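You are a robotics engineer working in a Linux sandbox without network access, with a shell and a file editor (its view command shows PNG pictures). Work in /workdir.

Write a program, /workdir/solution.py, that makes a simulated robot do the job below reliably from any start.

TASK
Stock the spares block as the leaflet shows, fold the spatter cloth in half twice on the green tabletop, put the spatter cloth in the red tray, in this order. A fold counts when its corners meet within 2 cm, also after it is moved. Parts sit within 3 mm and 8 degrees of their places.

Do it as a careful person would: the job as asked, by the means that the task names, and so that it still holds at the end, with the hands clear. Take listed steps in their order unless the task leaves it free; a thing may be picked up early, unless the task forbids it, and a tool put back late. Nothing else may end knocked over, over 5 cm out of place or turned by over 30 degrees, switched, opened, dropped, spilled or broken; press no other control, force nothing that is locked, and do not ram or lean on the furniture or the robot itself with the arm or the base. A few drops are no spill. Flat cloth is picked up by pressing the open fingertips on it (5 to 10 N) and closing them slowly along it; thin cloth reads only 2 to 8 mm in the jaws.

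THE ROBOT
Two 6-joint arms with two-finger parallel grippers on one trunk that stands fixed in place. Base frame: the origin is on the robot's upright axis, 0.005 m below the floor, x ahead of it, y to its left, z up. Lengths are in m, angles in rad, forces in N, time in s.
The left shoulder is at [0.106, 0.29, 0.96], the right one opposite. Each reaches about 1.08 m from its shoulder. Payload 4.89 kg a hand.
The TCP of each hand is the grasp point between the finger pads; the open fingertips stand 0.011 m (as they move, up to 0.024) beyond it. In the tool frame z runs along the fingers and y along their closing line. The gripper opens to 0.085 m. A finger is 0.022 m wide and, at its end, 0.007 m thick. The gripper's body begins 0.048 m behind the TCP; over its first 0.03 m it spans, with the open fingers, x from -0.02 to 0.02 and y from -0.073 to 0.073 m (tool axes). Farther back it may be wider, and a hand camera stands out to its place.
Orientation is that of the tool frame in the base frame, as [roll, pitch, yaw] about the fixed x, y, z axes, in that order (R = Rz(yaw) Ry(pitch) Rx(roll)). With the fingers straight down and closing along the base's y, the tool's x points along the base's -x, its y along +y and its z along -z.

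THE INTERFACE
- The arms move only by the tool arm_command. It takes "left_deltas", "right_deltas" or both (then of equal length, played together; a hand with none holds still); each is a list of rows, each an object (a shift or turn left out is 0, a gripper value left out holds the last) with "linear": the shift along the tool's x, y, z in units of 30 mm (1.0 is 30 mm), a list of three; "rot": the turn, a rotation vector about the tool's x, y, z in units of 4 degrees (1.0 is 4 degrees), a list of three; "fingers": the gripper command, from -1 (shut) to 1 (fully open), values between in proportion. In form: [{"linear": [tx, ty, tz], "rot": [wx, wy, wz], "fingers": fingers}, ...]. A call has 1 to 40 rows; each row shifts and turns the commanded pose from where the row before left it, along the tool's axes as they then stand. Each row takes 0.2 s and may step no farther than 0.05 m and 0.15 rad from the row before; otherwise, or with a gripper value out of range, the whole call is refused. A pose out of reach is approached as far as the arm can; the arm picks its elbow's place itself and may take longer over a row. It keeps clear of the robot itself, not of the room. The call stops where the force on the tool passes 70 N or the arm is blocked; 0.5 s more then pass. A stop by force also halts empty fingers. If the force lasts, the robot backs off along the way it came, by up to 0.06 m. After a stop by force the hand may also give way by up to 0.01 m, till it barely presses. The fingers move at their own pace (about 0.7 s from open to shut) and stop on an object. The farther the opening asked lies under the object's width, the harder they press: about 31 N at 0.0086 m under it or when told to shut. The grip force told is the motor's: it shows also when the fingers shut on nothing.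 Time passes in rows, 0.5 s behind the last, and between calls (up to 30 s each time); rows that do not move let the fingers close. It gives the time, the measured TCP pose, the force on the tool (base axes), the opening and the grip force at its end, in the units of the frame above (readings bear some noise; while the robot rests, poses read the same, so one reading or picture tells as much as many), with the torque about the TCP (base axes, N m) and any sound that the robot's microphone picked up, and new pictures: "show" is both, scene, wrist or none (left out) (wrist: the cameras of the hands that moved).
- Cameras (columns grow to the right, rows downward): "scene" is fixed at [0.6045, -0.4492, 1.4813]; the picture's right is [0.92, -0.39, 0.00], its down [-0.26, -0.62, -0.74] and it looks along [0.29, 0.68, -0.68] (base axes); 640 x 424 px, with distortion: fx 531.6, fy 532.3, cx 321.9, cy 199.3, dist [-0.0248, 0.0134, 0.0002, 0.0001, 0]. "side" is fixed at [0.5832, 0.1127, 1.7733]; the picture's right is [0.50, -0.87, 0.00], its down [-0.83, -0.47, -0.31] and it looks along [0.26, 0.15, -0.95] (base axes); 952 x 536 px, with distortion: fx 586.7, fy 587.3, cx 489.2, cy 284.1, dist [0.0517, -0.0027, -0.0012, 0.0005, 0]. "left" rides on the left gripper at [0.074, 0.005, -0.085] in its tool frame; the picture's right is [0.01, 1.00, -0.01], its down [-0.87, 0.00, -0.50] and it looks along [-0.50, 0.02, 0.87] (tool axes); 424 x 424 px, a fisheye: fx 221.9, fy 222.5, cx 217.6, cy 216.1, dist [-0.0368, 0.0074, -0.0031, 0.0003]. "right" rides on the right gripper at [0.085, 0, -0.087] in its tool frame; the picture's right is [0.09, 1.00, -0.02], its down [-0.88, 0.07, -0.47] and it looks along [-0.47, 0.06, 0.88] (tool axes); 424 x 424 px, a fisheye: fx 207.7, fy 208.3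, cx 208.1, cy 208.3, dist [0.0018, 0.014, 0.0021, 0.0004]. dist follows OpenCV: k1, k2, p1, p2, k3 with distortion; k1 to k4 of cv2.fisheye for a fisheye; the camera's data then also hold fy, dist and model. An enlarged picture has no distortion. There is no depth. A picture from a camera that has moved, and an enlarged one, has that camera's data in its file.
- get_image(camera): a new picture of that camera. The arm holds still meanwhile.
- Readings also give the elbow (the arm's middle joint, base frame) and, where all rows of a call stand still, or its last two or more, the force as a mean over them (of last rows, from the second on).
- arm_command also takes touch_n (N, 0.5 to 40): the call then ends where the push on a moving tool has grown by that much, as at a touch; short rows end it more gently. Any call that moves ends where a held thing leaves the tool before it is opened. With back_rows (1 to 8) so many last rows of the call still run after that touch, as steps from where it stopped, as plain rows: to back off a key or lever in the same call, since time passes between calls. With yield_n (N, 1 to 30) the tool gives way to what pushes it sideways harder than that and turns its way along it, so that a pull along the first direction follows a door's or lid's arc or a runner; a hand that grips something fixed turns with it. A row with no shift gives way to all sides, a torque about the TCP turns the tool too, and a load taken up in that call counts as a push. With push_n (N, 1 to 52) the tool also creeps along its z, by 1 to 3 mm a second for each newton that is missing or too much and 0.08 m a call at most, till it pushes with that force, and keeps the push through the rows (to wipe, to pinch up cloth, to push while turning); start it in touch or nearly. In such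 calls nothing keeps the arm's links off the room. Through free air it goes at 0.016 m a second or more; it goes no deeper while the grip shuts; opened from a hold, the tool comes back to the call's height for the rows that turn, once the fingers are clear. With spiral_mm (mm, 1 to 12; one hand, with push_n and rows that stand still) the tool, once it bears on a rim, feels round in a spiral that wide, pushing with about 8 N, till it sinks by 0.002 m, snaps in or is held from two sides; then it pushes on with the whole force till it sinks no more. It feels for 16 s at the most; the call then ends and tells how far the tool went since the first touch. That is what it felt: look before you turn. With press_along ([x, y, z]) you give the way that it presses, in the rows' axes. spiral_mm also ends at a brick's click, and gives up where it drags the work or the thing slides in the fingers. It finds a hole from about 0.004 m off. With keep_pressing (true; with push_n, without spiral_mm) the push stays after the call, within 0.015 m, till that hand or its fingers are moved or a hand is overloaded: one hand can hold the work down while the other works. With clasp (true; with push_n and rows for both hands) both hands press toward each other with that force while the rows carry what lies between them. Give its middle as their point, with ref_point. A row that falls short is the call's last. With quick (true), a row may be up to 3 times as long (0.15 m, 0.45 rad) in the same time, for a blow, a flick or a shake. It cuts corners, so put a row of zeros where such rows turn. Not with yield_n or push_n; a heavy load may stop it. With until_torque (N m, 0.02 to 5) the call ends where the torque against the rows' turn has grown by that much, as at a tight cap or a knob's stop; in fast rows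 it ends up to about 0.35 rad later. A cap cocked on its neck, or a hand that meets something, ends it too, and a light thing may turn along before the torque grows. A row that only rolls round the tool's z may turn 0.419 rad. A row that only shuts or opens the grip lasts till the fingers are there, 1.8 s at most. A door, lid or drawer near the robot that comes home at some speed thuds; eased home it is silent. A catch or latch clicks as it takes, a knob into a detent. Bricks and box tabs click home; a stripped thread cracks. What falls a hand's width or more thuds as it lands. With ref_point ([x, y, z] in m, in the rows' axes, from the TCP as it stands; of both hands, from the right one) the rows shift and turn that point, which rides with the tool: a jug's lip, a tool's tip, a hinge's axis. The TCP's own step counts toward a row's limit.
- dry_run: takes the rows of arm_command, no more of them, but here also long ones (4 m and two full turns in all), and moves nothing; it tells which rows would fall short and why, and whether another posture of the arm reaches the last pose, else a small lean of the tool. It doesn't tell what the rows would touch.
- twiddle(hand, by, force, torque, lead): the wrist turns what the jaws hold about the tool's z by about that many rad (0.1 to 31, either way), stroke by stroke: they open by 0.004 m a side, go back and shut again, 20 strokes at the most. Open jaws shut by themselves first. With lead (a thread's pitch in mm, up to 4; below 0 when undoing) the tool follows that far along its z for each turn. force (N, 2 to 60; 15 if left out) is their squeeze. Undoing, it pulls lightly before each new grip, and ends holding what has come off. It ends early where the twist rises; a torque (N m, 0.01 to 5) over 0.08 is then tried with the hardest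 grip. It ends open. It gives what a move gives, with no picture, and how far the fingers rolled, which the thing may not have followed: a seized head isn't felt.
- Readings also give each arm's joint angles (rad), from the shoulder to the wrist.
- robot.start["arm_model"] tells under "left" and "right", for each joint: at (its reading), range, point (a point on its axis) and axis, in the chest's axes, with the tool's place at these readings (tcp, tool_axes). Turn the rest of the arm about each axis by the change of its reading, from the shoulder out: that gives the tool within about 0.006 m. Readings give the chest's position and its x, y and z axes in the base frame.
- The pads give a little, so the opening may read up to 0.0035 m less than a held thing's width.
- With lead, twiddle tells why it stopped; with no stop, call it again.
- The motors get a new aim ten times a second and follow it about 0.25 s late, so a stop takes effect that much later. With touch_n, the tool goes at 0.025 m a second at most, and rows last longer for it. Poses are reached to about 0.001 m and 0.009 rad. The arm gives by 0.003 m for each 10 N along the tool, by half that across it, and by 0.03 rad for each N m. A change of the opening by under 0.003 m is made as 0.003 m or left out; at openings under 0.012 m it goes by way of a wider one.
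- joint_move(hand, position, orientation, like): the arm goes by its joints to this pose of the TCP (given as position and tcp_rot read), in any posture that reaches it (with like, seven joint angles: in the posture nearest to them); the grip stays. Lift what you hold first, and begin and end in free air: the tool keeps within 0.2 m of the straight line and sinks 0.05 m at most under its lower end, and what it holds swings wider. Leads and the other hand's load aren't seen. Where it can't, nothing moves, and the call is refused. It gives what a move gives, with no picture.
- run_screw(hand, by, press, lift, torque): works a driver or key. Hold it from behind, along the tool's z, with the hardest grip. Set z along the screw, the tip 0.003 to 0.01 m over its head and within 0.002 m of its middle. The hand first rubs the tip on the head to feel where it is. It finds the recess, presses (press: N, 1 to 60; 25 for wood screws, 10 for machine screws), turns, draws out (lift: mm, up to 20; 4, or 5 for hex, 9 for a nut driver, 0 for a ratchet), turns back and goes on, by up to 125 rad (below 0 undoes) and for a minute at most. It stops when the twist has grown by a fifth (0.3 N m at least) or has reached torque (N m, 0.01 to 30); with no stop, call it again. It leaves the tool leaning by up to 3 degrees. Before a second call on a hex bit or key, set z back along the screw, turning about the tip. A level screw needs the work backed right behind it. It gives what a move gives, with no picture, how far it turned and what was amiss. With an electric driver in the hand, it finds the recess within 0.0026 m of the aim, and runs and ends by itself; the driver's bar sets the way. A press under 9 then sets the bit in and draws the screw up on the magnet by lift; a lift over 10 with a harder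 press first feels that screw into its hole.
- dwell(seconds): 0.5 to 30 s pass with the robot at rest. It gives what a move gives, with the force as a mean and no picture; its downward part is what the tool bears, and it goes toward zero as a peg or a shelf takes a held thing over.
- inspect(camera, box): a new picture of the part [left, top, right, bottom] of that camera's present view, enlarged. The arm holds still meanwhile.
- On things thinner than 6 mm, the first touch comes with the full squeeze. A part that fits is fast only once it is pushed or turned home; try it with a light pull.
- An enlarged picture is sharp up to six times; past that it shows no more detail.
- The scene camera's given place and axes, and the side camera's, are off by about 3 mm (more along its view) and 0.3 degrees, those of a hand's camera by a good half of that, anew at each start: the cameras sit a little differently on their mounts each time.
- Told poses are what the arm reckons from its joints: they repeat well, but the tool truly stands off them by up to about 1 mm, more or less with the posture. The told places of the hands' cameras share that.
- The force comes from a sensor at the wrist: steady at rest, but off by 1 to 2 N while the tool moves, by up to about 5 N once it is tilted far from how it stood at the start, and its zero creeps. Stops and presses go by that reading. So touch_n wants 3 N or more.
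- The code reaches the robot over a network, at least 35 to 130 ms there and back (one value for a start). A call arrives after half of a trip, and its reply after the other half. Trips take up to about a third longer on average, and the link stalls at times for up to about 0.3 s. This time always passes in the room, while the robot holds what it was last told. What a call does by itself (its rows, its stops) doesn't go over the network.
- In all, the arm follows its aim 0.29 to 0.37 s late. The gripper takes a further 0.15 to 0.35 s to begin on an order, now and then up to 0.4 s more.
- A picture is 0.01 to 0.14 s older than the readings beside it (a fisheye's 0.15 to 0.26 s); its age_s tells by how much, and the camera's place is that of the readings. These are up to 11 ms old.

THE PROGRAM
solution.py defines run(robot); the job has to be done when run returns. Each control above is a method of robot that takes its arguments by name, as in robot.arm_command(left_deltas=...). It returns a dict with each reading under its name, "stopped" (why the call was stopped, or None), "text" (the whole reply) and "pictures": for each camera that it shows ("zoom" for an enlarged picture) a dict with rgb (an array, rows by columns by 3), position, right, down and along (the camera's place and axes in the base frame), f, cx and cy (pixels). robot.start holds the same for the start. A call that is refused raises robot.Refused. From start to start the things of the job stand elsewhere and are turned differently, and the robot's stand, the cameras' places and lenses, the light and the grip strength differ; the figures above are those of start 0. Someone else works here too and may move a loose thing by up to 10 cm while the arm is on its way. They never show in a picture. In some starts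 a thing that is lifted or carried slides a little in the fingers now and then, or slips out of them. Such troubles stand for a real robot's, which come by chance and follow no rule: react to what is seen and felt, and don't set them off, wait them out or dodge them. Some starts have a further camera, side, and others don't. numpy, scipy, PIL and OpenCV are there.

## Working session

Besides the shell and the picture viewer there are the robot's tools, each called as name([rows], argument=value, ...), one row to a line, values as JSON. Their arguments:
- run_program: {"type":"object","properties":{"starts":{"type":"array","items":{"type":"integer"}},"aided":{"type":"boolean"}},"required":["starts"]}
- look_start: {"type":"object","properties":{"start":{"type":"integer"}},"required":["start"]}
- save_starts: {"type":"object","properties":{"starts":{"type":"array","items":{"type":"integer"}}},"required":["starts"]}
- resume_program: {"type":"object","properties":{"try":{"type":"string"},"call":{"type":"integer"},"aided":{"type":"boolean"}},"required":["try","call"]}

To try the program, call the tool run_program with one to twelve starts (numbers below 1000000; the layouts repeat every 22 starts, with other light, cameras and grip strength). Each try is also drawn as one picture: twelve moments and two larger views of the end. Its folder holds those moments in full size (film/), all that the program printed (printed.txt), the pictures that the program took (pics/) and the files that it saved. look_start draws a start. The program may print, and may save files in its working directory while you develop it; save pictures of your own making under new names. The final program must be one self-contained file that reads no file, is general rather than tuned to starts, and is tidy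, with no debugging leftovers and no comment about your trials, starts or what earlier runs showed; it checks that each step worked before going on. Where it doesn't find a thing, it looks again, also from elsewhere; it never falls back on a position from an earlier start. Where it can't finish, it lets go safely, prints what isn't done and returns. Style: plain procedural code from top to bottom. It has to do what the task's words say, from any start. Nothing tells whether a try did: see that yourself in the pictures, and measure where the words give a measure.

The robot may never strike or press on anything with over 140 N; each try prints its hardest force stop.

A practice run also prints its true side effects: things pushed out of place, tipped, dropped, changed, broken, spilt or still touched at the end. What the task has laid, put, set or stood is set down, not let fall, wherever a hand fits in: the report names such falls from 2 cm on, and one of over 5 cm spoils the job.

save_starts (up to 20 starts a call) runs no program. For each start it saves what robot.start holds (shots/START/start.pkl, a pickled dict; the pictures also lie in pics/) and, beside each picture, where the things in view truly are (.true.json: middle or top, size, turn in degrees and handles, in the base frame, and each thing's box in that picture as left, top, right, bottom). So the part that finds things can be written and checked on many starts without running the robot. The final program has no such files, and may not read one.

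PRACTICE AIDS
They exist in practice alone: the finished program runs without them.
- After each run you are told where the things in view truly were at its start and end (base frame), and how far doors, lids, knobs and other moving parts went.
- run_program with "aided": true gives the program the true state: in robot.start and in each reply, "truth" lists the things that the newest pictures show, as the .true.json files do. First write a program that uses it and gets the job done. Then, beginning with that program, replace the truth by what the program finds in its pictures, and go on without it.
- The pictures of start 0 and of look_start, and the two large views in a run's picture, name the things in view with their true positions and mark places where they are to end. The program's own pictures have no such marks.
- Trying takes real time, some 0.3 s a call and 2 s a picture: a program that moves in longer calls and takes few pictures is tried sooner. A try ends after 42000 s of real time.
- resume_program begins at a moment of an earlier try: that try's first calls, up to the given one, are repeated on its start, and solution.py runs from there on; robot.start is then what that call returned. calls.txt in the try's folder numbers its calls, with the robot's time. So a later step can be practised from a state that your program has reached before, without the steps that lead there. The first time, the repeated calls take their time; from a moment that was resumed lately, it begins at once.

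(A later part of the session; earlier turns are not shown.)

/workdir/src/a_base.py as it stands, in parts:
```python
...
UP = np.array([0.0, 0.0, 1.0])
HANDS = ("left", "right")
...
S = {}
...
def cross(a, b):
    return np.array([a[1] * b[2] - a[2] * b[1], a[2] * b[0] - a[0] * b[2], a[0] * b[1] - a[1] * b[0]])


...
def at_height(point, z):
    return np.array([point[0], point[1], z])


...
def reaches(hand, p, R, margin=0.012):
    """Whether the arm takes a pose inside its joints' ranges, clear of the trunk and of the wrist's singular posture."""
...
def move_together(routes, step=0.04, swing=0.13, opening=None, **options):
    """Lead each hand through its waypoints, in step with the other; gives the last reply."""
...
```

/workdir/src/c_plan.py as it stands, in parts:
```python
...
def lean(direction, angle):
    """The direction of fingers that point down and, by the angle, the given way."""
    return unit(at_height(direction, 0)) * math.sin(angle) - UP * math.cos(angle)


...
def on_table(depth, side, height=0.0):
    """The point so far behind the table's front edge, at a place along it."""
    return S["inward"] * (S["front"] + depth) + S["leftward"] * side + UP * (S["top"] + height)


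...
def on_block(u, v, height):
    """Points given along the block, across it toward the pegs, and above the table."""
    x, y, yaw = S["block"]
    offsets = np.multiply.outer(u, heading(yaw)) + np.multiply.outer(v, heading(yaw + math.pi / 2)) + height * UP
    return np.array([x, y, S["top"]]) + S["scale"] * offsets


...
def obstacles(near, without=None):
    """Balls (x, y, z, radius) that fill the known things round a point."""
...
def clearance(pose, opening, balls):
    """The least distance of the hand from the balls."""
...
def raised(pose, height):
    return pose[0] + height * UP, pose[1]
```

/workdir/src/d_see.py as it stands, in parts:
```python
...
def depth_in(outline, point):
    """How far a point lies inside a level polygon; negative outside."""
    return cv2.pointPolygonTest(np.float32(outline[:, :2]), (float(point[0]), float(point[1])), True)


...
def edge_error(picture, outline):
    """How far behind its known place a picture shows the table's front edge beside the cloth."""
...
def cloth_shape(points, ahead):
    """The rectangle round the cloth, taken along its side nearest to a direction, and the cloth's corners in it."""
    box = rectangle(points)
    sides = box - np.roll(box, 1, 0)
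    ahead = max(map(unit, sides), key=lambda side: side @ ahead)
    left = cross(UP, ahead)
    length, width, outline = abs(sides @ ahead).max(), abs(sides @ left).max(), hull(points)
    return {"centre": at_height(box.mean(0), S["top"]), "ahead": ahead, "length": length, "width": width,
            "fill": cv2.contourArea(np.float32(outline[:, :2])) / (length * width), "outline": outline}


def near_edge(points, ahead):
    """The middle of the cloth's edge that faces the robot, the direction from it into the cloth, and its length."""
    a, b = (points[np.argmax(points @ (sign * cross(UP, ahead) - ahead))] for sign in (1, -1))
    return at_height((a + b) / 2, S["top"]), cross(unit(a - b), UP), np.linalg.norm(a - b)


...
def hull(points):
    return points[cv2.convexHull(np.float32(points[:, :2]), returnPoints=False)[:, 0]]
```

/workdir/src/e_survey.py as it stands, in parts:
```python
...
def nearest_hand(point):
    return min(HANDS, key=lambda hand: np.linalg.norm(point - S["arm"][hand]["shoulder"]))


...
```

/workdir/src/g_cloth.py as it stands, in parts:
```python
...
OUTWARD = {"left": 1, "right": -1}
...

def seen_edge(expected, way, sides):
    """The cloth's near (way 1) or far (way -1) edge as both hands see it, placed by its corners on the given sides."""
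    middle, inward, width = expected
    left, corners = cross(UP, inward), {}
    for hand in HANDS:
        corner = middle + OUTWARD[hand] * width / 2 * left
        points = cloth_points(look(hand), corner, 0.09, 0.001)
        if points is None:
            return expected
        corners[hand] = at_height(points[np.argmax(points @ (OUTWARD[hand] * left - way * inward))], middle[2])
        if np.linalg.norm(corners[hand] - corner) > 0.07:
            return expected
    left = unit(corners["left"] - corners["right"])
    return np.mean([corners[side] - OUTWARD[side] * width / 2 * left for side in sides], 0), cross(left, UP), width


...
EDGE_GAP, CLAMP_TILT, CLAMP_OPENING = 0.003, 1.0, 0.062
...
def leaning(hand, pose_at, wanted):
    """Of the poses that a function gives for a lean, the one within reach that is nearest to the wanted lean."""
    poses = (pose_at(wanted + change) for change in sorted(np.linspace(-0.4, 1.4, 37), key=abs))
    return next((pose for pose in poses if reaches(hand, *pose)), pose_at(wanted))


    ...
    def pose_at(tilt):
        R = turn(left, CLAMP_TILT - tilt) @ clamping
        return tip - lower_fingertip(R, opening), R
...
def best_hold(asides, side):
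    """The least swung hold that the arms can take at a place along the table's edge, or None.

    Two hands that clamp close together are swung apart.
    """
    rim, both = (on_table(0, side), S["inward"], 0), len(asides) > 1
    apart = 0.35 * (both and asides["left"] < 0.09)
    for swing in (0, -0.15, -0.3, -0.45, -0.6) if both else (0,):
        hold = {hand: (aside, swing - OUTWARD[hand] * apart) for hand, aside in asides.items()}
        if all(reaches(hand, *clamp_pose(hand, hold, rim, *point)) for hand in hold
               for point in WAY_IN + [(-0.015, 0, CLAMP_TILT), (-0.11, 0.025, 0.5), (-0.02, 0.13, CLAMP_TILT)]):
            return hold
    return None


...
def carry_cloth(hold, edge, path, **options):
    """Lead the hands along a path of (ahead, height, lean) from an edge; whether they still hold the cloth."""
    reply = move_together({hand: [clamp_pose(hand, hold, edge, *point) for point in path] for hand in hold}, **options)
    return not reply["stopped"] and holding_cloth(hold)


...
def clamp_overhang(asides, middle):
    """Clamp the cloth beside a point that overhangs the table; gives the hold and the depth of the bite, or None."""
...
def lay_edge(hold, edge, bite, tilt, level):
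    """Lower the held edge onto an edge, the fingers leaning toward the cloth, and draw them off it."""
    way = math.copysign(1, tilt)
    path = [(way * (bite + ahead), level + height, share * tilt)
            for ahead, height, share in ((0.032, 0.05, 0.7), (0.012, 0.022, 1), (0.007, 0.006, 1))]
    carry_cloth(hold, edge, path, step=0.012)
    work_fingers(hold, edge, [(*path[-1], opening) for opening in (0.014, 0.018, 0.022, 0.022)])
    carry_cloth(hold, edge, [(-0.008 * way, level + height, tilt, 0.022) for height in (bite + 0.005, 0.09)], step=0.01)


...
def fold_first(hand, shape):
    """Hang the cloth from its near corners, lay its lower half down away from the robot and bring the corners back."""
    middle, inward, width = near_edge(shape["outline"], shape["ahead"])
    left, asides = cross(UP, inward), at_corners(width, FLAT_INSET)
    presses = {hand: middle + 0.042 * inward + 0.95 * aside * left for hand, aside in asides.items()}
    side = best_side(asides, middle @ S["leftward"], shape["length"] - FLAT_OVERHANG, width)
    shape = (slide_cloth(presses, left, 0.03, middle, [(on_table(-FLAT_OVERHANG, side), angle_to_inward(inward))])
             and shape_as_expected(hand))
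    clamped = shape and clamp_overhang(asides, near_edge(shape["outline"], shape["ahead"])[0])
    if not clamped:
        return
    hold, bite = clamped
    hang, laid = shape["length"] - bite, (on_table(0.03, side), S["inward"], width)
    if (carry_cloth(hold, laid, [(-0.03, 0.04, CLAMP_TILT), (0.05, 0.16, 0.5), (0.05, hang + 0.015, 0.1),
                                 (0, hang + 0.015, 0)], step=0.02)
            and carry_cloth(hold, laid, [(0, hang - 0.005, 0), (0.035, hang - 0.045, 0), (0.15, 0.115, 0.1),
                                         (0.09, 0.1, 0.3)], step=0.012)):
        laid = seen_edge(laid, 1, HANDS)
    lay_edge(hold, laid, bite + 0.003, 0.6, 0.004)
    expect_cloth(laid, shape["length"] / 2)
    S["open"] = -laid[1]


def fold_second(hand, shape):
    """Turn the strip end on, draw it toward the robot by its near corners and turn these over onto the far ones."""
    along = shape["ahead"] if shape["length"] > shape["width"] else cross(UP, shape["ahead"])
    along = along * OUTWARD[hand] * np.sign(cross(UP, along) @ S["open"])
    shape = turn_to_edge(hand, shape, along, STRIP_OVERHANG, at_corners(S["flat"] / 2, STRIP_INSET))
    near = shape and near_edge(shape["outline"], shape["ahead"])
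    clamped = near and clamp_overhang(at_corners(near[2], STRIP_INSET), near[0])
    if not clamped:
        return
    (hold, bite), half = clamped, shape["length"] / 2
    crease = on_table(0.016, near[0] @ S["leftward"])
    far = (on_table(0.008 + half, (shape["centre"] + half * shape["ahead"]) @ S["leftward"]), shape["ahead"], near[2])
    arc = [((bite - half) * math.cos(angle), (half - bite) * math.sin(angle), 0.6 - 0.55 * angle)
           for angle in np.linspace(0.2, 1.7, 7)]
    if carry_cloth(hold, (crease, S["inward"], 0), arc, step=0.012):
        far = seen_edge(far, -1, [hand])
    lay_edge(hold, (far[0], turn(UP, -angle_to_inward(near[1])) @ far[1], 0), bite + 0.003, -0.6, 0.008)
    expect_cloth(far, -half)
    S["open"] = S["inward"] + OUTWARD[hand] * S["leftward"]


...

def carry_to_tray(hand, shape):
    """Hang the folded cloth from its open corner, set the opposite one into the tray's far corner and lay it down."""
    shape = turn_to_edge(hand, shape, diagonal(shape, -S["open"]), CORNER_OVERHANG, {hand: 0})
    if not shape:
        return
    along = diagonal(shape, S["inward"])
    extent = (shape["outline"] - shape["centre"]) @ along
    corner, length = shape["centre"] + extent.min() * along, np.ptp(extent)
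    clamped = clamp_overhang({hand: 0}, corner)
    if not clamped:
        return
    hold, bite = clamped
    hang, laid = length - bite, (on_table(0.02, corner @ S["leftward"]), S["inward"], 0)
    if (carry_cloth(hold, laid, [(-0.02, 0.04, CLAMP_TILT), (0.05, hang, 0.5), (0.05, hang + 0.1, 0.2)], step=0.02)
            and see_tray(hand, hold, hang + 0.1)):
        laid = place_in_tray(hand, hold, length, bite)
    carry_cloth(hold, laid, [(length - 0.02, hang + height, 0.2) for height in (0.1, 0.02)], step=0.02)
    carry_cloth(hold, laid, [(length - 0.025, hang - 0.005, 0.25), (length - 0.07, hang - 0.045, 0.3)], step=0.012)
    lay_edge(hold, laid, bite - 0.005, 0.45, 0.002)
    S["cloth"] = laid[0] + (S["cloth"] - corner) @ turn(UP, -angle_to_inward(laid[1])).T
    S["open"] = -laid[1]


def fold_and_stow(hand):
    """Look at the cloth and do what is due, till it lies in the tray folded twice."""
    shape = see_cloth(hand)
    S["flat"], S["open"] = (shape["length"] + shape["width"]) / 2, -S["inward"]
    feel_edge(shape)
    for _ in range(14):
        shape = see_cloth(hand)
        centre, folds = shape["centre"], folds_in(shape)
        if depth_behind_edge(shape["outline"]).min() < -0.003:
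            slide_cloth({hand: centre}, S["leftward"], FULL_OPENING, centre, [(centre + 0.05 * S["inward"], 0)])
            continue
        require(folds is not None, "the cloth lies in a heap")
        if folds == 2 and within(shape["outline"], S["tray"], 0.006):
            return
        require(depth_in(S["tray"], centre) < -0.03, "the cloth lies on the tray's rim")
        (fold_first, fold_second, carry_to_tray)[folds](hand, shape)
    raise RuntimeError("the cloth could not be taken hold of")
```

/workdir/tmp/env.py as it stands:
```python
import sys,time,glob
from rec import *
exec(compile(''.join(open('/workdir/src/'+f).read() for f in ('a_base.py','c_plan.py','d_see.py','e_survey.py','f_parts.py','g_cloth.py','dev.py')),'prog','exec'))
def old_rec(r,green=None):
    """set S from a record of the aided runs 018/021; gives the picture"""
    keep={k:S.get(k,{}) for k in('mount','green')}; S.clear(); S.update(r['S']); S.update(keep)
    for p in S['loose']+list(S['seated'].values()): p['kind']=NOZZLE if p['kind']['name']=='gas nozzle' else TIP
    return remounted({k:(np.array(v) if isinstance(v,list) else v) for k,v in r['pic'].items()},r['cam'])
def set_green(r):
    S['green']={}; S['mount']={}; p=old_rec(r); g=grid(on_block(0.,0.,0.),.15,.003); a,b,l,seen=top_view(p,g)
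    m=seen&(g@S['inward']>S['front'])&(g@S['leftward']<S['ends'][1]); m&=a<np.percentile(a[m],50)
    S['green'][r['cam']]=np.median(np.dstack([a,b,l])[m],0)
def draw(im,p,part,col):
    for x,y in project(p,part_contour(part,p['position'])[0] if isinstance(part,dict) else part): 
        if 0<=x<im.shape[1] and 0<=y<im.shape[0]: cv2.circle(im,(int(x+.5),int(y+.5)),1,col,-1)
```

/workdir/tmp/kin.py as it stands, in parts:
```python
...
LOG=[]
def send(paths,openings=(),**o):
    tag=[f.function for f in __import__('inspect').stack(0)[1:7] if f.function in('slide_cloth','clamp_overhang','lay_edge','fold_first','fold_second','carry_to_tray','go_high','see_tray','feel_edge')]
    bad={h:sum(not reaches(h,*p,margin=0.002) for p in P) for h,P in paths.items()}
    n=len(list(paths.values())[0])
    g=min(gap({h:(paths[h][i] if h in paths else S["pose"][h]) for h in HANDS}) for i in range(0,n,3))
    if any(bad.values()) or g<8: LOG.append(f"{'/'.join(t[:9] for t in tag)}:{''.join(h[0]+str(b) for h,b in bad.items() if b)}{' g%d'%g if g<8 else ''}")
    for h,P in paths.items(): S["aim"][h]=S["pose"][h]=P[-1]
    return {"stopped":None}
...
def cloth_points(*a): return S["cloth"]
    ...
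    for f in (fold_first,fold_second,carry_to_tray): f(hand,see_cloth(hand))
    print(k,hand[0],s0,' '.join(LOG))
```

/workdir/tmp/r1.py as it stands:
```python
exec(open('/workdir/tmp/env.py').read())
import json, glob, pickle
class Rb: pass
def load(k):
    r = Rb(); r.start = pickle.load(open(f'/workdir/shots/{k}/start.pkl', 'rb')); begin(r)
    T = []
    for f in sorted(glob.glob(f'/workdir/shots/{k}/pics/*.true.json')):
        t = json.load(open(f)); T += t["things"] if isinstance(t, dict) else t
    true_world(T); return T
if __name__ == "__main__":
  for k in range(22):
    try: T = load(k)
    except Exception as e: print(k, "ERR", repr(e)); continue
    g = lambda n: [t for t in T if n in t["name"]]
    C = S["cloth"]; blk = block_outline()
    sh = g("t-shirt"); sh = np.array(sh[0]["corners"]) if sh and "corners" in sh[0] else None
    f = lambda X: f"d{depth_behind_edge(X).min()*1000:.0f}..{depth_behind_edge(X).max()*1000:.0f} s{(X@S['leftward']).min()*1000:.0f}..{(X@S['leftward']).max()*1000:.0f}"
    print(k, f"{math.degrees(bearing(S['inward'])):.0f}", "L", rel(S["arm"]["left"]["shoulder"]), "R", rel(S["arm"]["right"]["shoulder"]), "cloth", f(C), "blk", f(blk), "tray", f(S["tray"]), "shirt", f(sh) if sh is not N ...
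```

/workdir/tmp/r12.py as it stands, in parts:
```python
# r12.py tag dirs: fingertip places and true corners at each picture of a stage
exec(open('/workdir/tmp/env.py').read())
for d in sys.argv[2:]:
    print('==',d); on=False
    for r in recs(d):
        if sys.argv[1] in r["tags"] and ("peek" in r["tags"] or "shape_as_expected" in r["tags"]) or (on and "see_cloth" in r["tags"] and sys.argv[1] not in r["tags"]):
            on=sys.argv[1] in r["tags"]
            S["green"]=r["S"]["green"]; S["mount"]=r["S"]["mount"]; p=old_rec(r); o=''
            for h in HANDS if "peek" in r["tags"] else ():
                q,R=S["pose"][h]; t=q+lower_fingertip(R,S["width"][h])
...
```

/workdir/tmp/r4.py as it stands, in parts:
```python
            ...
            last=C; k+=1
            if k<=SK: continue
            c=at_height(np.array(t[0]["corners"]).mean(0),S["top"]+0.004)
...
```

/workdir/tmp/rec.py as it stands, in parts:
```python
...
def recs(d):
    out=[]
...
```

View /workdir/tmp/m.png

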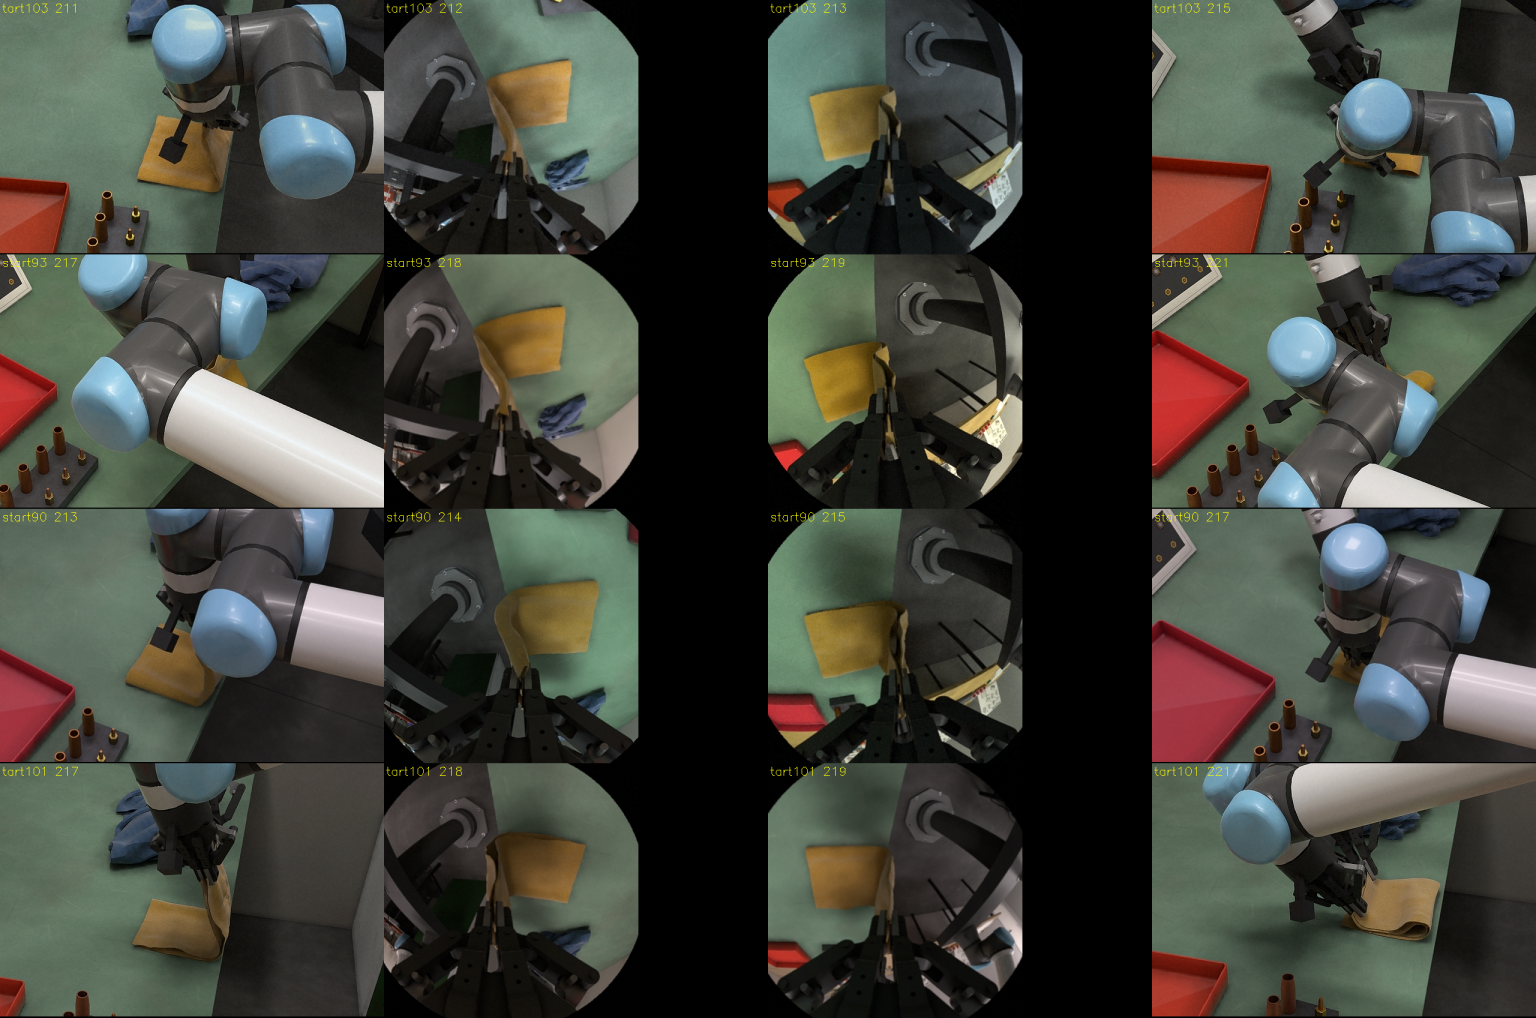

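```bash
cd /workdir/tmp; python - <<'E'
from rec import *
for r in recs('../runs/047_start90'):
    if 'see_cloth' in r['tags']:
        print([t for t in r['truth'] if t['name']=='spatter cloth']); break
E
sed 's/if k<=SK: continue/if k<=SK or k>int(os.environ.get("MX",99)): continue/' -i r4.py; MX=3 C=3 Z=1.2 R=0.19 python r4.py ../runs/047_start{90,101}; python r12.py fold_first ../runs/047_start{90,101,97}
```

```text
[{'name': 'spatter cloth', 'centre': [0.696, -0.425, 0.736], 'corners': [[0.728, -0.613, 0.734], [0.882, -0.42, 0.734], [0.673, -0.225, 0.737], [0.494, -0.437, 0.736]], 'top_z': 0.759, 'own_corners': [[0.673, -0.225, 0.737], [0.494, -0.437, 0.736], [0.728, -0.613, 0.734], [0.882, -0.42, 0.734]], 'lies_open': 0.97}]
== ../runs/047_start90
179  C[[-22,261,1],[-22,-18,-2],[269,-4,1],[265,247,1]] O[[-22,-18],[269,-4],[265,247],[-22,261]]
186 l[27,224,304] t0.10 w2 r[31,12,305] t-0.01 w2  C[[27,260,324],[31,-18,322],[-5,-2,34],[-5,244,38]] O
188 l[121,226,100] t0.30 w2 r[117,12,99] t0.29 w2  C[[121,261,122],[112,-18,116],[28,2,7],[50,263,2]] O
192 l[71,238,9] t0.59 w2 r[56,25,9] t0.58 w2  C[[65,274,28],[42,-3,22],[32,1,6],[49,263,2]] O
196  C[[56,275,6],[31,-1,7],[32,1,5],[50,263,2]] O[[172,-14],[186,260],[56,275],[31,-1]]
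== ../runs/047_start101
183  C[[-23,215,-6],[-20,-63,-2],[271,-46,1],[263,207,1]] O[[-20,-63],[271,-46],[263,207],[-23,215]]
190 l[28,183,299] t0.01 w2 r[30,-31,301] t0.00 w2  C[[30,219,320],[32,-59,319],[-3,-43,30],[-2,205,33]] O
192 l[120,184,101] t0.30 w2 r[119,-32,101] t0.30 w2  C[[117,220,123],[116,-59,118],[25,-42,6],[41,222,1]] O
196 l[66,195,9] t0.60 w2 r[51,-18,10] t0.59 w2  C[[56,232,26],[41,-45,26],[29,-43,3],[41,222,1]] O
200  C[[45,233,5],[25,-44,6],[30,-43,4],[41,222,1]] O[[170,-54],[177,219],[45,233],[25,-44]]
== ../runs/047_start97
179  C[[-21,326,-13],[-21,48,-6],[270,67,1],[262,319,1]] O[[-21,48],[270,67],[262,319],[-21,326]]
186 l[30,295,300] t0.19 w2 r[30,82,301] t-0.00 w2  C[[25,328,323],[31,51,318],[17,70,25],[27,319,32]] O
188 l[119,295,99] t0.29 w2 r[118,83,100] t0.29 w2  C[[115,328,122],[113,52,116],[29,67,5],[38,330,1]] O
192 l[55,307,9] t0.59 w2 r[47,94,10] t0.59 w2  C[[45,341,29],[34,63,22],[33,64,2],[38,330,1]] O
196  C[[34,342,3],[20,65,2],[34,64,1],[38,330,1]] O[[164,58],[173,330],[34,342],[20,65]]
```

View /workdir/tmp/m.png

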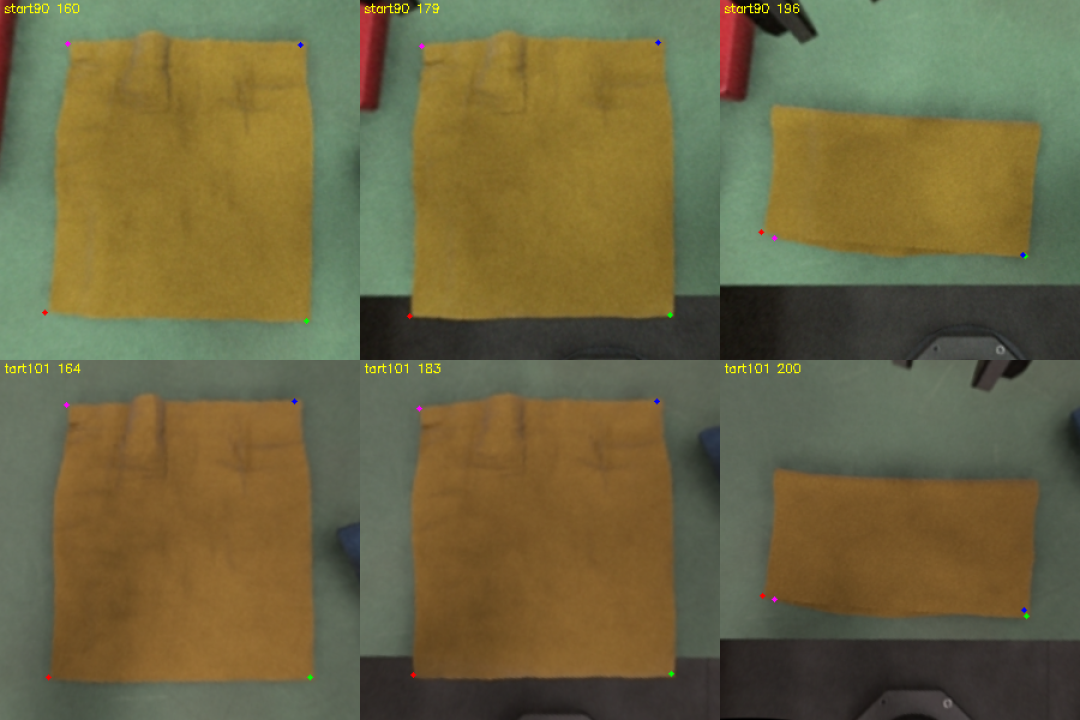

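```bash
cd /workdir/tmp; cat > r13.py <<'E'
exec(open('/workdir/tmp/env.py').read())
f=lambda v:[round(v@S["inward"]*1000),round(v@S["leftward"]*1000)]
for d in sys.argv[1:]:
    o='';cl=1
    for r in recs(d):
        tg=r["tags"]; t=[t for t in r["truth"] if t["name"]=="spatter cloth"]
        if not any(k in tg for k in("fold_first","fold_second","carry_to_tray")): continue
        S["green"]=r["S"]["green"]; S["mount"]=r["S"]["mount"]; p=old_rec(r)
        if "peek" in tg and "carry_to_tray" not in tg:
            cl=min([cl]+[clearance(S["pose"][h],0.022,obstacles(on_block(0.,0.,0.))) for h in HANDS])
        if not t: continue
        C=np.array(t[0]["own_corners"])
        if "shape_as_expected" in tg and "fold_first" in tg:
            pts=cloth_points(p,at_height(S["cloth"].mean(0),S["top"]),0.3,0.001); pts=pts-edge_error(p,hull(pts))*S["inward"]
            o+=' flat '+r['cam'][0]+str([f(pts[np.argmax(pts@(a*S["inward"]+b*S["leftward"]))]-c) for c,(a,b) in zip(C,((-1,1),(-1,-1),(1,-1),(1,1)))])
        if "seen_edge" in tg:
            h=r["cam"]; way=1 if "fold_first" in tg else -1
            low=C[C[:,2]<S["top"]+0.03]
            if not len(low): continue
            if way==1: c=low[np.argmax(low@S["leftward"]*OUTWARD[h])]
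            elif h==nearest_hand(S["tray"].mean(0)): c=low.mean(0)
            else: continue
            pts=cloth_points(p,c,0.09,0.001)
            if pts is not None: o+=(' s1' if way==1 else ' s2')+h[0]+str(f(pts[np.argmax(pts@(OUTWARD[h]*S["leftward"]-way*S["inward"]))]-c))
    print(d[-12:],'clear %.0f'%(cl*1000),o.replace(', ',','))
E
python r13.py ../runs/047_* ../runs/043_* ../runs/039_*
```

```text
047_start101 clear 50  flat l[[2,-6],[3,-1],[3,-1],[1,-3]] s1l[-1,-2] s1r[-1,4] s2l[2,-1]
047_start103 clear -14  flat r[[3,-2],[0,1],[1,-4],[2,-4]] s1l[2,1] s1r[-1,4] s2r[-1,-2]
047_start109 clear 25  flat r[[5,-2],[4,2],[1,-2],[2,-3]] s1l[-2,-1] s1r[-1,5] s2r[-1,-4]
/047_start90 clear 20  flat r[[0,-2],[3,-3],[3,-4],[2,-3]] s1l[-3,-4] s1r[0,4] s2r[2,3]
/047_start93 clear 9  flat r[[-2,-3],[1,-1],[4,-3],[0,2]] s1l[-2,-1] s1r[1,2] s2r[2,-1]
/047_start97 clear 50  flat r[[8,-1],[2,0],[3,-3],[-4,-1]] s1l[-4,-1] s1r[-3,6] s2r[-5,-7]
/043_start46 clear 21  flat r[[1,-1],[1,1],[2,0],[-11,2]] s1l[-1,-2] s1r[1,3] s2r[11,-4]
/043_start54 clear 10  flat r[[3,-1],[2,1],[5,-2],[3,-1]] s1l[0,-3] s1r[-1,4] s2r[101,23]
/043_start57 clear 50  flat l[[-1,-2],[-2,0],[1,-3],[0,-2]] flat l[[5,-4],[-1,3],[0,-3],[0,-3]] s1l[0,-1] s1r[1,8] s2l[-16,-4]
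/043_start63 clear 50  flat l[[1,-2],[0,1],[2,-1],[-1,-1]] s1l[-1,-2] s1r[2,5] s2l[-35,3]
/043_start71 clear 19  flat r[[2,-1],[2,-1],[5,0],[3,-2]] s1l[-4,-5] s1r[0,4]
/043_start81 clear -3  flat r[[7,-1],[-2,0],[0,-6],[0,-5]] s1l[-2,-1] s1r[-3,1] s2r[118,-8]
/039_start45 clear 50  flat r[[0,-3],[-1,-2],[2,-2],[3,-10]] s1l[-2,-2] s1r[0,5] s2r[1,-2]
/039_start47 clear 50  flat l[[9,-1],[3,5],[2,-1],[2,-3]] s1l[-2,-2] s1r[-1,8] s2l[0,2]
/039_start65 clear 50  flat r[[10,0],[2,-1],[1,-3],[2,-5]] s1l[-1,-2] s1r[-2,2] s2r[-2,-4]
/039_start74 clear 50  flat l[[5,-3],[4,0],[5,-2],[3,-1]] s1l[-1,-3] s1r[0,5] s2l[2,1]
```

```bash
cd /workdir && python - <<'E'
def sub(f,a,b):
    t=open(f).read(); assert t.count(a)==1,(f,a,t.count(a)); open(f,'w').write(t.replace(a,b))
g='src/g_cloth.py'; d='src/d_see.py'
sub(d,'''def near_edge(points, ahead):
    """The middle of the cloth's edge that faces the robot, the direction from it into the cloth, and its length."""
    a, b = (points[np.argmax(points @ (sign * cross(UP, ahead) - ahead))] for sign in (1, -1))
''','''def cloth_corner(points, u, v):
    """Where the two sides of the cloth meet that face in two directions."""
    close = points[np.linalg.norm(points - points[np.argmax(points @ (u + v))], axis=1) < 0.022]
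    return at_height(u * (close @ u).max() + v * (close @ v).max(), S["top"])


def near_edge(shape):
    """The middle of the cloth's edge that faces the robot, the direction from it into the cloth, and its length."""
    a, b = (cloth_corner(shape["points"], sign * cross(UP, shape["ahead"]), -shape["ahead"]) for sign in (1, -1))
''')
sub(d,'return at_height((a + b) / 2, S["top"]), cross','return (a + b) / 2, cross')
sub(d,'"outline": outline}','"outline": outline, "points": points}')
E
cd tmp; sed -i 's/f(pts\[np.argmax(pts@(a\*S\["inward"\]+b\*S\["leftward"\]))\]-c)/f(cloth_corner(pts,a*S["inward"],b*S["leftward"])-c)/; s/f(pts\[np.argmax(pts@(OUTWARD\[h\]\*S\["leftward"\]-way\*S\["inward"\]))\]-c)/f(cloth_corner(pts,OUTWARD[h]*S["leftward"],-way*S["inward"])-c)/' r13.py; python r13.py ../runs/047_* ../runs/043_start{46,63,71} ../runs/039_*
```

```text
047_start101 clear 50  flat l[[1,-1],[-1,-2],[3,-4],[4,-2]] s1l[-6,-2] s1r[-3,0] s2l[3,1]
047_start103 clear -14  flat r[[-2,1],[-1,-4],[4,-5],[4,0]] s1l[-4,1] s1r[-2,0] s2r[3,-4]
047_start109 clear 25  flat r[[-1,1],[3,-3],[4,-3],[6,-1]] s1l[-7,-1] s1r[-2,2] s2r[1,-6]
/047_start90 clear 20  flat r[[-2,1],[0,-4],[5,-6],[5,-1]] s1l[-7,-3] s1r[-1,0] s2r[3,-2]
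/047_start93 clear 9  flat r[[-4,2],[-2,-3],[5,-5],[6,2]] s1l[-6,0] s1r[-1,0] s2r[3,-5]
/047_start97 clear 50  flat r[[2,2],[0,-3],[5,-4],[6,0]] s1l[-9,-1] s1r[-3,2] s2r[2,-7]
/043_start46 clear 21  flat r[[-1,4],[-1,-1],[3,-2],[-2,3]] s1l[-7,-1] s1r[-1,0] s2r[13,-8]
/043_start63 clear 50  flat l[[-3,2],[-2,-4],[3,-4],[2,0]] s1l[-5,-1] s1r[0,3] s2l[-26,3]
/043_start71 clear 19  flat r[[-1,6],[-3,-1],[6,-6],[9,-1]] s1l[-10,-2] s1r[-2,-1]
/039_start45 clear 50  flat r[[-2,3],[-3,-4],[4,-5],[7,-3]] s1l[-8,0] s1r[-3,1] s2r[4,-5]
/039_start47 clear 50  flat l[[5,2],[2,-1],[3,-3],[5,0]] s1l[-5,-2] s1r[-2,6] s2l[2,4]
/039_start65 clear 50  flat r[[5,2],[0,-5],[4,-4],[6,-3]] s1l[-6,-2] s1r[-4,1] s2r[1,-5]
/039_start74 clear 50  flat l[[2,1],[0,-2],[6,-4],[7,0]] s1l[-6,-1] s1r[-2,4] s2l[4,3]
```

```bash
cd /workdir && sed -i 's/axis=1) < 0.022\]/axis=1) < 0.012]/' src/d_see.py && python - <<'E'
def sub(f,a,b):
    t=open(f).read(); assert t.count(a)==1,(f,a,t.count(a)); open(f,'w').write(t.replace(a,b))
g='src/g_cloth.py'
sub(g,'at_height(points[np.argmax(points @ (OUTWARD[hand] * left - way * inward))], middle[2])','cloth_corner(points, OUTWARD[hand] * left, -way * inward)')
sub(g,'middle, inward, width = near_edge(shape["outline"], shape["ahead"])','middle, inward, width = near_edge(shape)')
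sub(g,'clamp_overhang(asides, near_edge(shape["outline"], shape["ahead"])[0])','clamp_overhang(asides, near_edge(shape)[0])')
sub(g,'near = shape and near_edge(shape["outline"], shape["ahead"])','near = shape and near_edge(shape)')
sub(g,'''    """Of the poses that a function gives for a lean, the one within reach that is nearest to the wanted lean."""
    poses = (pose_at(wanted + change) for change in sorted(np.linspace(-0.4, 1.4, 37), key=abs))
    return next((pose for pose in poses if reaches(hand, *pose)), pose_at(wanted))
''','''    """Of the poses that a function gives for a lean, one in reach and clear of things, nearest to the wanted lean."""
    poses = [pose_at(wanted + change) for change in sorted(np.linspace(-0.4, 1.2, 33), key=abs)]
    balls = obstacles(on_block(0.0, 0.0, 0.0))
    return max(poses, key=lambda pose: min(clearance(pose, 0.022, balls), 0.002) if reaches(hand, *pose) else -1)
''')
sub(g,'''WAY_IN + [(-0.015, 0, CLAMP_TILT), (-0.11, 0.025, 0.5), (-0.02, 0.13, CLAMP_TILT)]''','''WAY_IN[1:] + [(-0.015, 0, CLAMP_TILT), (-0.02, 0.13, CLAMP_TILT)]''')
sub(g,'''    carry_cloth(hold, edge, [(-0.008 * way, level + height''','''    upright = [hand for hand in hold if way * S["aim"][hand][1][:, 2] @ edge[1] < 0.2]
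    if upright:
        move_together({hand: [raised(S["aim"][hand], 0.6 * bite)] for hand in upright}, step=0.006)
    carry_cloth(hold, edge, [(-0.008 * way, level + height''')
sub(g,'for height in (bite + 0.005, 0.09)]','for height in (bite + 0.007, 0.09)]')
sub(g,'lay_edge(hold, laid, bite + 0.003, 0.6, 0.004)','lay_edge(hold, laid, bite + 0.005, 0.6, 0.004)')
sub(g,'crease = on_table(0.016,','crease = on_table(0.02,')
sub(g,'far = (on_table(0.008 + half,','far = (on_table(half,')
sub(g,'''    lay_edge(hold, (far[0], turn''','''    hold = {name: (aside, max(swing, -0.35)) for name, (aside, swing) in hold.items()}
    lay_edge(hold, (far[0], turn''')
sub(g,'.min() < -0.003:','.min() < -0.012:')
E
cd tmp;  python r13.py ../runs/047_*; python - <<'E'
t=open('kin.py').read()
t=t.replace("    if any(bad.values()) or g<8:","""    cl=min(clearance(p,0.022,obstacles(on_block(0.,0.,0.))) for P in paths.values() for p in P)
    if cl<0.01: LOG.append(f"{tag[0]}:CL{cl*1000:.0f}")
    if tag[:2]==['lay_edge','fold_second'] and len(openings)==4: R=paths['left'][-1][1]; LOG.append('t%.2f g%d'%(math.atan2(R[:,2]@S['inward'],-R[2,2]),g))
    if any(bad.values()) or g<8:""")
open('kin.py','w').write(t)
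E
python kin.py | sed 's/go_high.slide_clo.fold_firs:[lr]1//'
```

```text
047_start101 clear 50  flat l[[1,-2],[0,-2],[3,-4],[3,-2]] s1l[-4,-2] s1r[-3,2] s2l[3,0]
047_start103 clear -14  flat r[[-1,1],[-1,-3],[4,-5],[4,0]] s1l[-2,1] s1r[-2,1] s2r[3,-3]
047_start109 clear 25  flat r[[0,1],[3,-2],[4,-3],[4,-1]] s1l[-5,-1] s1r[-2,3] s2r[1,-6]
/047_start90 clear 20  flat r[[-2,1],[0,-3],[5,-6],[4,-1]] s1l[-6,-3] s1r[-1,2] s2r[3,-1]
/047_start93 clear 9  flat r[[-4,2],[-2,-3],[5,-5],[4,2]] s1l[-4,0] s1r[-1,1] s2r[3,-4]
/047_start97 clear 50  flat r[[2,2],[0,-2],[5,-4],[1,0]] s1l[-7,-1] s1r[-3,3] s2r[-1,-7]
0 l [181, 119] [125 0.00] [125 -0.35] t-0.63 g33 [125 0.00] lay_edge:CL3 lay_edge:CL2 lay_edge:CL3
1 r [249, 204] [212 0.00] [212 -0.35] t-0.08 g46 [212 0.00]
2 r [206, 92]  [118 -0.15] [148 -0.35] t0.12 g45 [148 0.00] lay_edge:CL4 lay_edge:CL2 lay_edge:CL3
3 l [254, 126] [118 0.00] [118 -0.35] t-0.63 g33 [118 0.00] lay_edge:CL2 lay_edge:CL3 lay_edge:CL3
4 l [247, 106] [103 0.00] [103 -0.35] t-0.63 g33 [103 0.00] lay_edge:CL2 lay_edge:CL2 lay_edge:CL4
5 r [243, 62]  [87 -0.45] [117 -0.65] t0.27 g19 [117 0.00]
6 l [200, 122] [119 0.00] [119 -0.35] t-0.63 g35 [119 0.00] lay_edge:CL3 lay_edge:CL2 lay_edge:CL2
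7 l [257, 126] [125 0.00] [125 -0.35] t-0.63 g38 [125 0.00] lay_edge:CL2 lay_edge:CL3 lay_edge:CL4
8 l [248, 153]  [159 0.00] [158 -0.35] t-0.58 g55 [158 0.00] lay_edge:CL3 lay_edge:CL2 lay_edge:CL3
9 r [221, 174] [181 -0.15] [211 -0.35] fold_seco:r2 t0.22 g46 [211 0.00]
10 r [219, 190]  [198 0.00] [198 -0.35] t0.17 g45 [198 0.00] lay_edge:CL4 lay_edge:CL2 lay_edge:CL3
11 l [242, 89] [105 0.00] [105 -0.35] t-0.63 g32 [105 0.00] lay_edge:CL4 lay_edge:CL2 lay_edge:CL3
12 r [239, 213]  [217 0.00] [217 -0.35] t0.12 g45 [217 0.00] lay_edge:CL3 lay_edge:CL3 lay_edge:CL3
13 l [224, 77] [77 0.00] [77 -0.35] t-0.63 g33 [77 0.00] lay_edge:CL3 lay_edge:CL2 lay_edge:CL4
14 r [226, 150] [173 0.00] [173 -0.35] fold_seco:r1 t0.22 g46 [173 0.00] lay_edge:CL3 lay_edge:CL2 lay_edge:CL3
15 r [245, 72] [130 -0.45] [170 -0.65] lay_edge:CL9 t0.17 g11 [170 0.00] lay_edge:CL2 lay_edge:CL2 lay_edge:CL3
16 l [276, 139] [134 0.00] [134 -0.35] t-0.63 g33 [134 0.00] lay_edge:CL2 lay_edge:CL3 lay_edge:CL2
17 l [184, 121] [129 0.00] [129 -0.35] t-0.63 g33 [129 0.00] lay_edge:CL3 lay_edge:CL3 lay_edge:CL4
18 l [187, 120] [126 0.00] [126 -0.35] t-0.63 g33 [126 0.00] lay_edge:CL3 lay_edge:CL2 lay_edge:CL3
19 l [230, 86] [93 0.00] [93 -0.35] t-0.63 g41 [93 0.00] lay_edge:CL2 lay_edge:CL3 lay_edge:CL4
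20 r [193, 120] [170 0.00] [170 -0.35] fold_seco:r3 t0.22 g46 [170 0.00] lay_edge:CL3 lay_edge:CL2 lay_edge:CL3
21 r [285, 214] [206 -0.15] [226 -0.35] fold_seco:r3 t0.32 g51 [226 0.00]
```

```bash
cd /workdir/tmp; cat > kin3.py <<'E'
src=open('kin.py').read().replace('''    n=len(list''','''    if tag[:2]==['lay_edge','carry_to_tray'] and len(openings)==4:
        p,R=list(paths.values())[0][-1]; B=obstacles(p); c=[clearance((p,R),0.022,B[i:i+1]) for i in range(len(B))]; b=B[np.argmin(c)]
        print('tilt %.2f'%math.acos(-R[2,2]),'clear %.1f'%(min(c)*1000),'ball h %.0f'%((b[2]-S['top'])*1000),((b[:3]-p)@R).round(3),'depth in tray %.3f'%depth_in(S['tray'],p),np.linalg.norm(S['tray'][0]-S['tray'][1]))
    n=len(list''').replace("print(k,hand[0],s0,' '.join(LOG))","")
exec(src)
E
python kin3.py 0 2 6 15 1; python - <<'E'
exec(open('/workdir/tmp/env.py').read())
for d in glob.glob('../runs/047_*'):
    R=[r for r in recs(d) if 'peek' in r['tags'] and 'carry_to_tray' in r['tags']][-1]; old_rec(R); h=nearest_hand(S['tray'].mean(0))
    t=[t for t in R['truth'] if t['name']=='red tray']
    print(d[-8:],np.linalg.norm(S['tray']-np.roll(S['tray'],1,0),axis=1).round(3)[:2],t and t[0]['size'],t and (S['tray'].mean(0)-t[0]['top']).round(3),'clear %.1f'%(1000*clearance(S['pose'][h],0.022,obstacles(S['pose'][h][0]))))
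E
```

```text
tilt 0.40 clear 2.8 ball h 38 [-0.011 -0.063 -0.027] depth in tray 0.056 0.21199999999999997
tilt 0.40 clear 3.2 ball h 38 [-0.011  0.066 -0.028] depth in tray 0.059 0.21700000000000005
tilt 0.40 clear 2.5 ball h 38 [ 0.022 -0.052 -0.022] depth in tray 0.055 0.21
tilt 0.30 clear 3.4 ball h 38 [-0.021  0.052 -0.016] depth in tray 0.053 0.20199999999999996
tilt 0.45 clear -0.9 ball h 38 [-0.022  0.047 -0.023] depth in tray 0.052 0.20600000000000002
_start93 [0.204 0.202] [0.197, 0.197] [-0.    -0.001 -0.004] clear -5.0
_start90 [0.221 0.218] [0.217, 0.217] [-0.001 -0.002 -0.005] clear -1.3
start101 [0.21  0.204] [0.206, 0.206] [-0.001 -0.    -0.004] clear -5.2
_start97 [0.214 0.214] [0.211, 0.211] [-0.002  0.001 -0.004] clear -2.3
start103 [0.207 0.204] [0.202, 0.202] [-0.001 -0.002 -0.004] clear -5.8
start109 [0.221 0.218] [0.217, 0.217] [-0.001 -0.001 -0.004] clear -4.5
```

```bash
cd /workdir; ./mk dev2 xf; cat > tmp/r14.py <<'E'
# r14.py dirs: true corner offsets (depth, side) after each stage
exec(open('/workdir/tmp/env.py').read())
for d in sys.argv[1:]:
    o=[];last=None
    for r in recs(d):
        t=[t for t in r["truth"] if t["name"]=="spatter cloth"]
        if "see_cloth" not in r["tags"] or not t: continue
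        S.update(r["S"]); C=np.array(t[0]["own_corners"])
        if last is not None and np.abs(C-last).max()<0.003: continue
        last=C; D=np.linalg.norm(C[:,None]-C,axis=2)*1000
        f=lambda v:"%d,%d"%(round(v@S["inward"]*1000),round(v@S["leftward"]*1000))
        if D[0,3]>150: continue
        if D.max()>150: o.append(f"F1 {f(C[0]-C[3])} {f(C[1]-C[2])}" if not o else f"{D[0,3]:.0f}/{D[1,2]:.0f}")
        else:
            top=[0,3] if r["cam"]=="right" else [1,2]; bot=[1,2] if r["cam"]=="right" else [0,3]
            o.append(("" if any("F2" in x for x in o) else f"F2 {f(C[top].mean(0)-C[bot].mean(0))} max ")+f"{D.max():.0f}")
    print(d.split('/')[-1],r["cam"][0],' | '.join(o),'open',t and t[0]["lies_open"],open(d+'/printed.txt').read().strip()[:150])
    for l in open(d+'/log.txt'):
        if any(k in l for k in('STOP','SOUND','LOST','-> None','-> False')) and ' go (' not in l and 'hover_over' not in l: print('     ',l.strip()[:110])
E
cd tmp; python r14.py ../runs/047_*
```

```text
047_start101 l F1 4,11 -5,-1 | 12/6 | F2 1,-2 max 9 | 9 | 9 | 10 open 0.26 
047_start103 r F1 -2,8 -3,-4 | 8/6 | F2 16,1 max 19 | 27 | 27 open 0.27 
047_start109 r F1 -6,8 -8,-5 | 9/8 | F2 4,0 max 11 | 10 | 11 | 9 open 0.26 
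047_start90 r F1 6,11 -1,-2 | 13/3 | F2 4,4 max 18 | 19 | 21 open 0.26 
047_start93 r F1 -3,7 -4,-2 | 9/5 | F2 5,4 max 23 | 28 | 28 open 0.26 
047_start97 r F1 -4,12 -14,1 | 12/13 | F2 2,-4 max 16 | 16 | 16 | 16 open 0.25 
```

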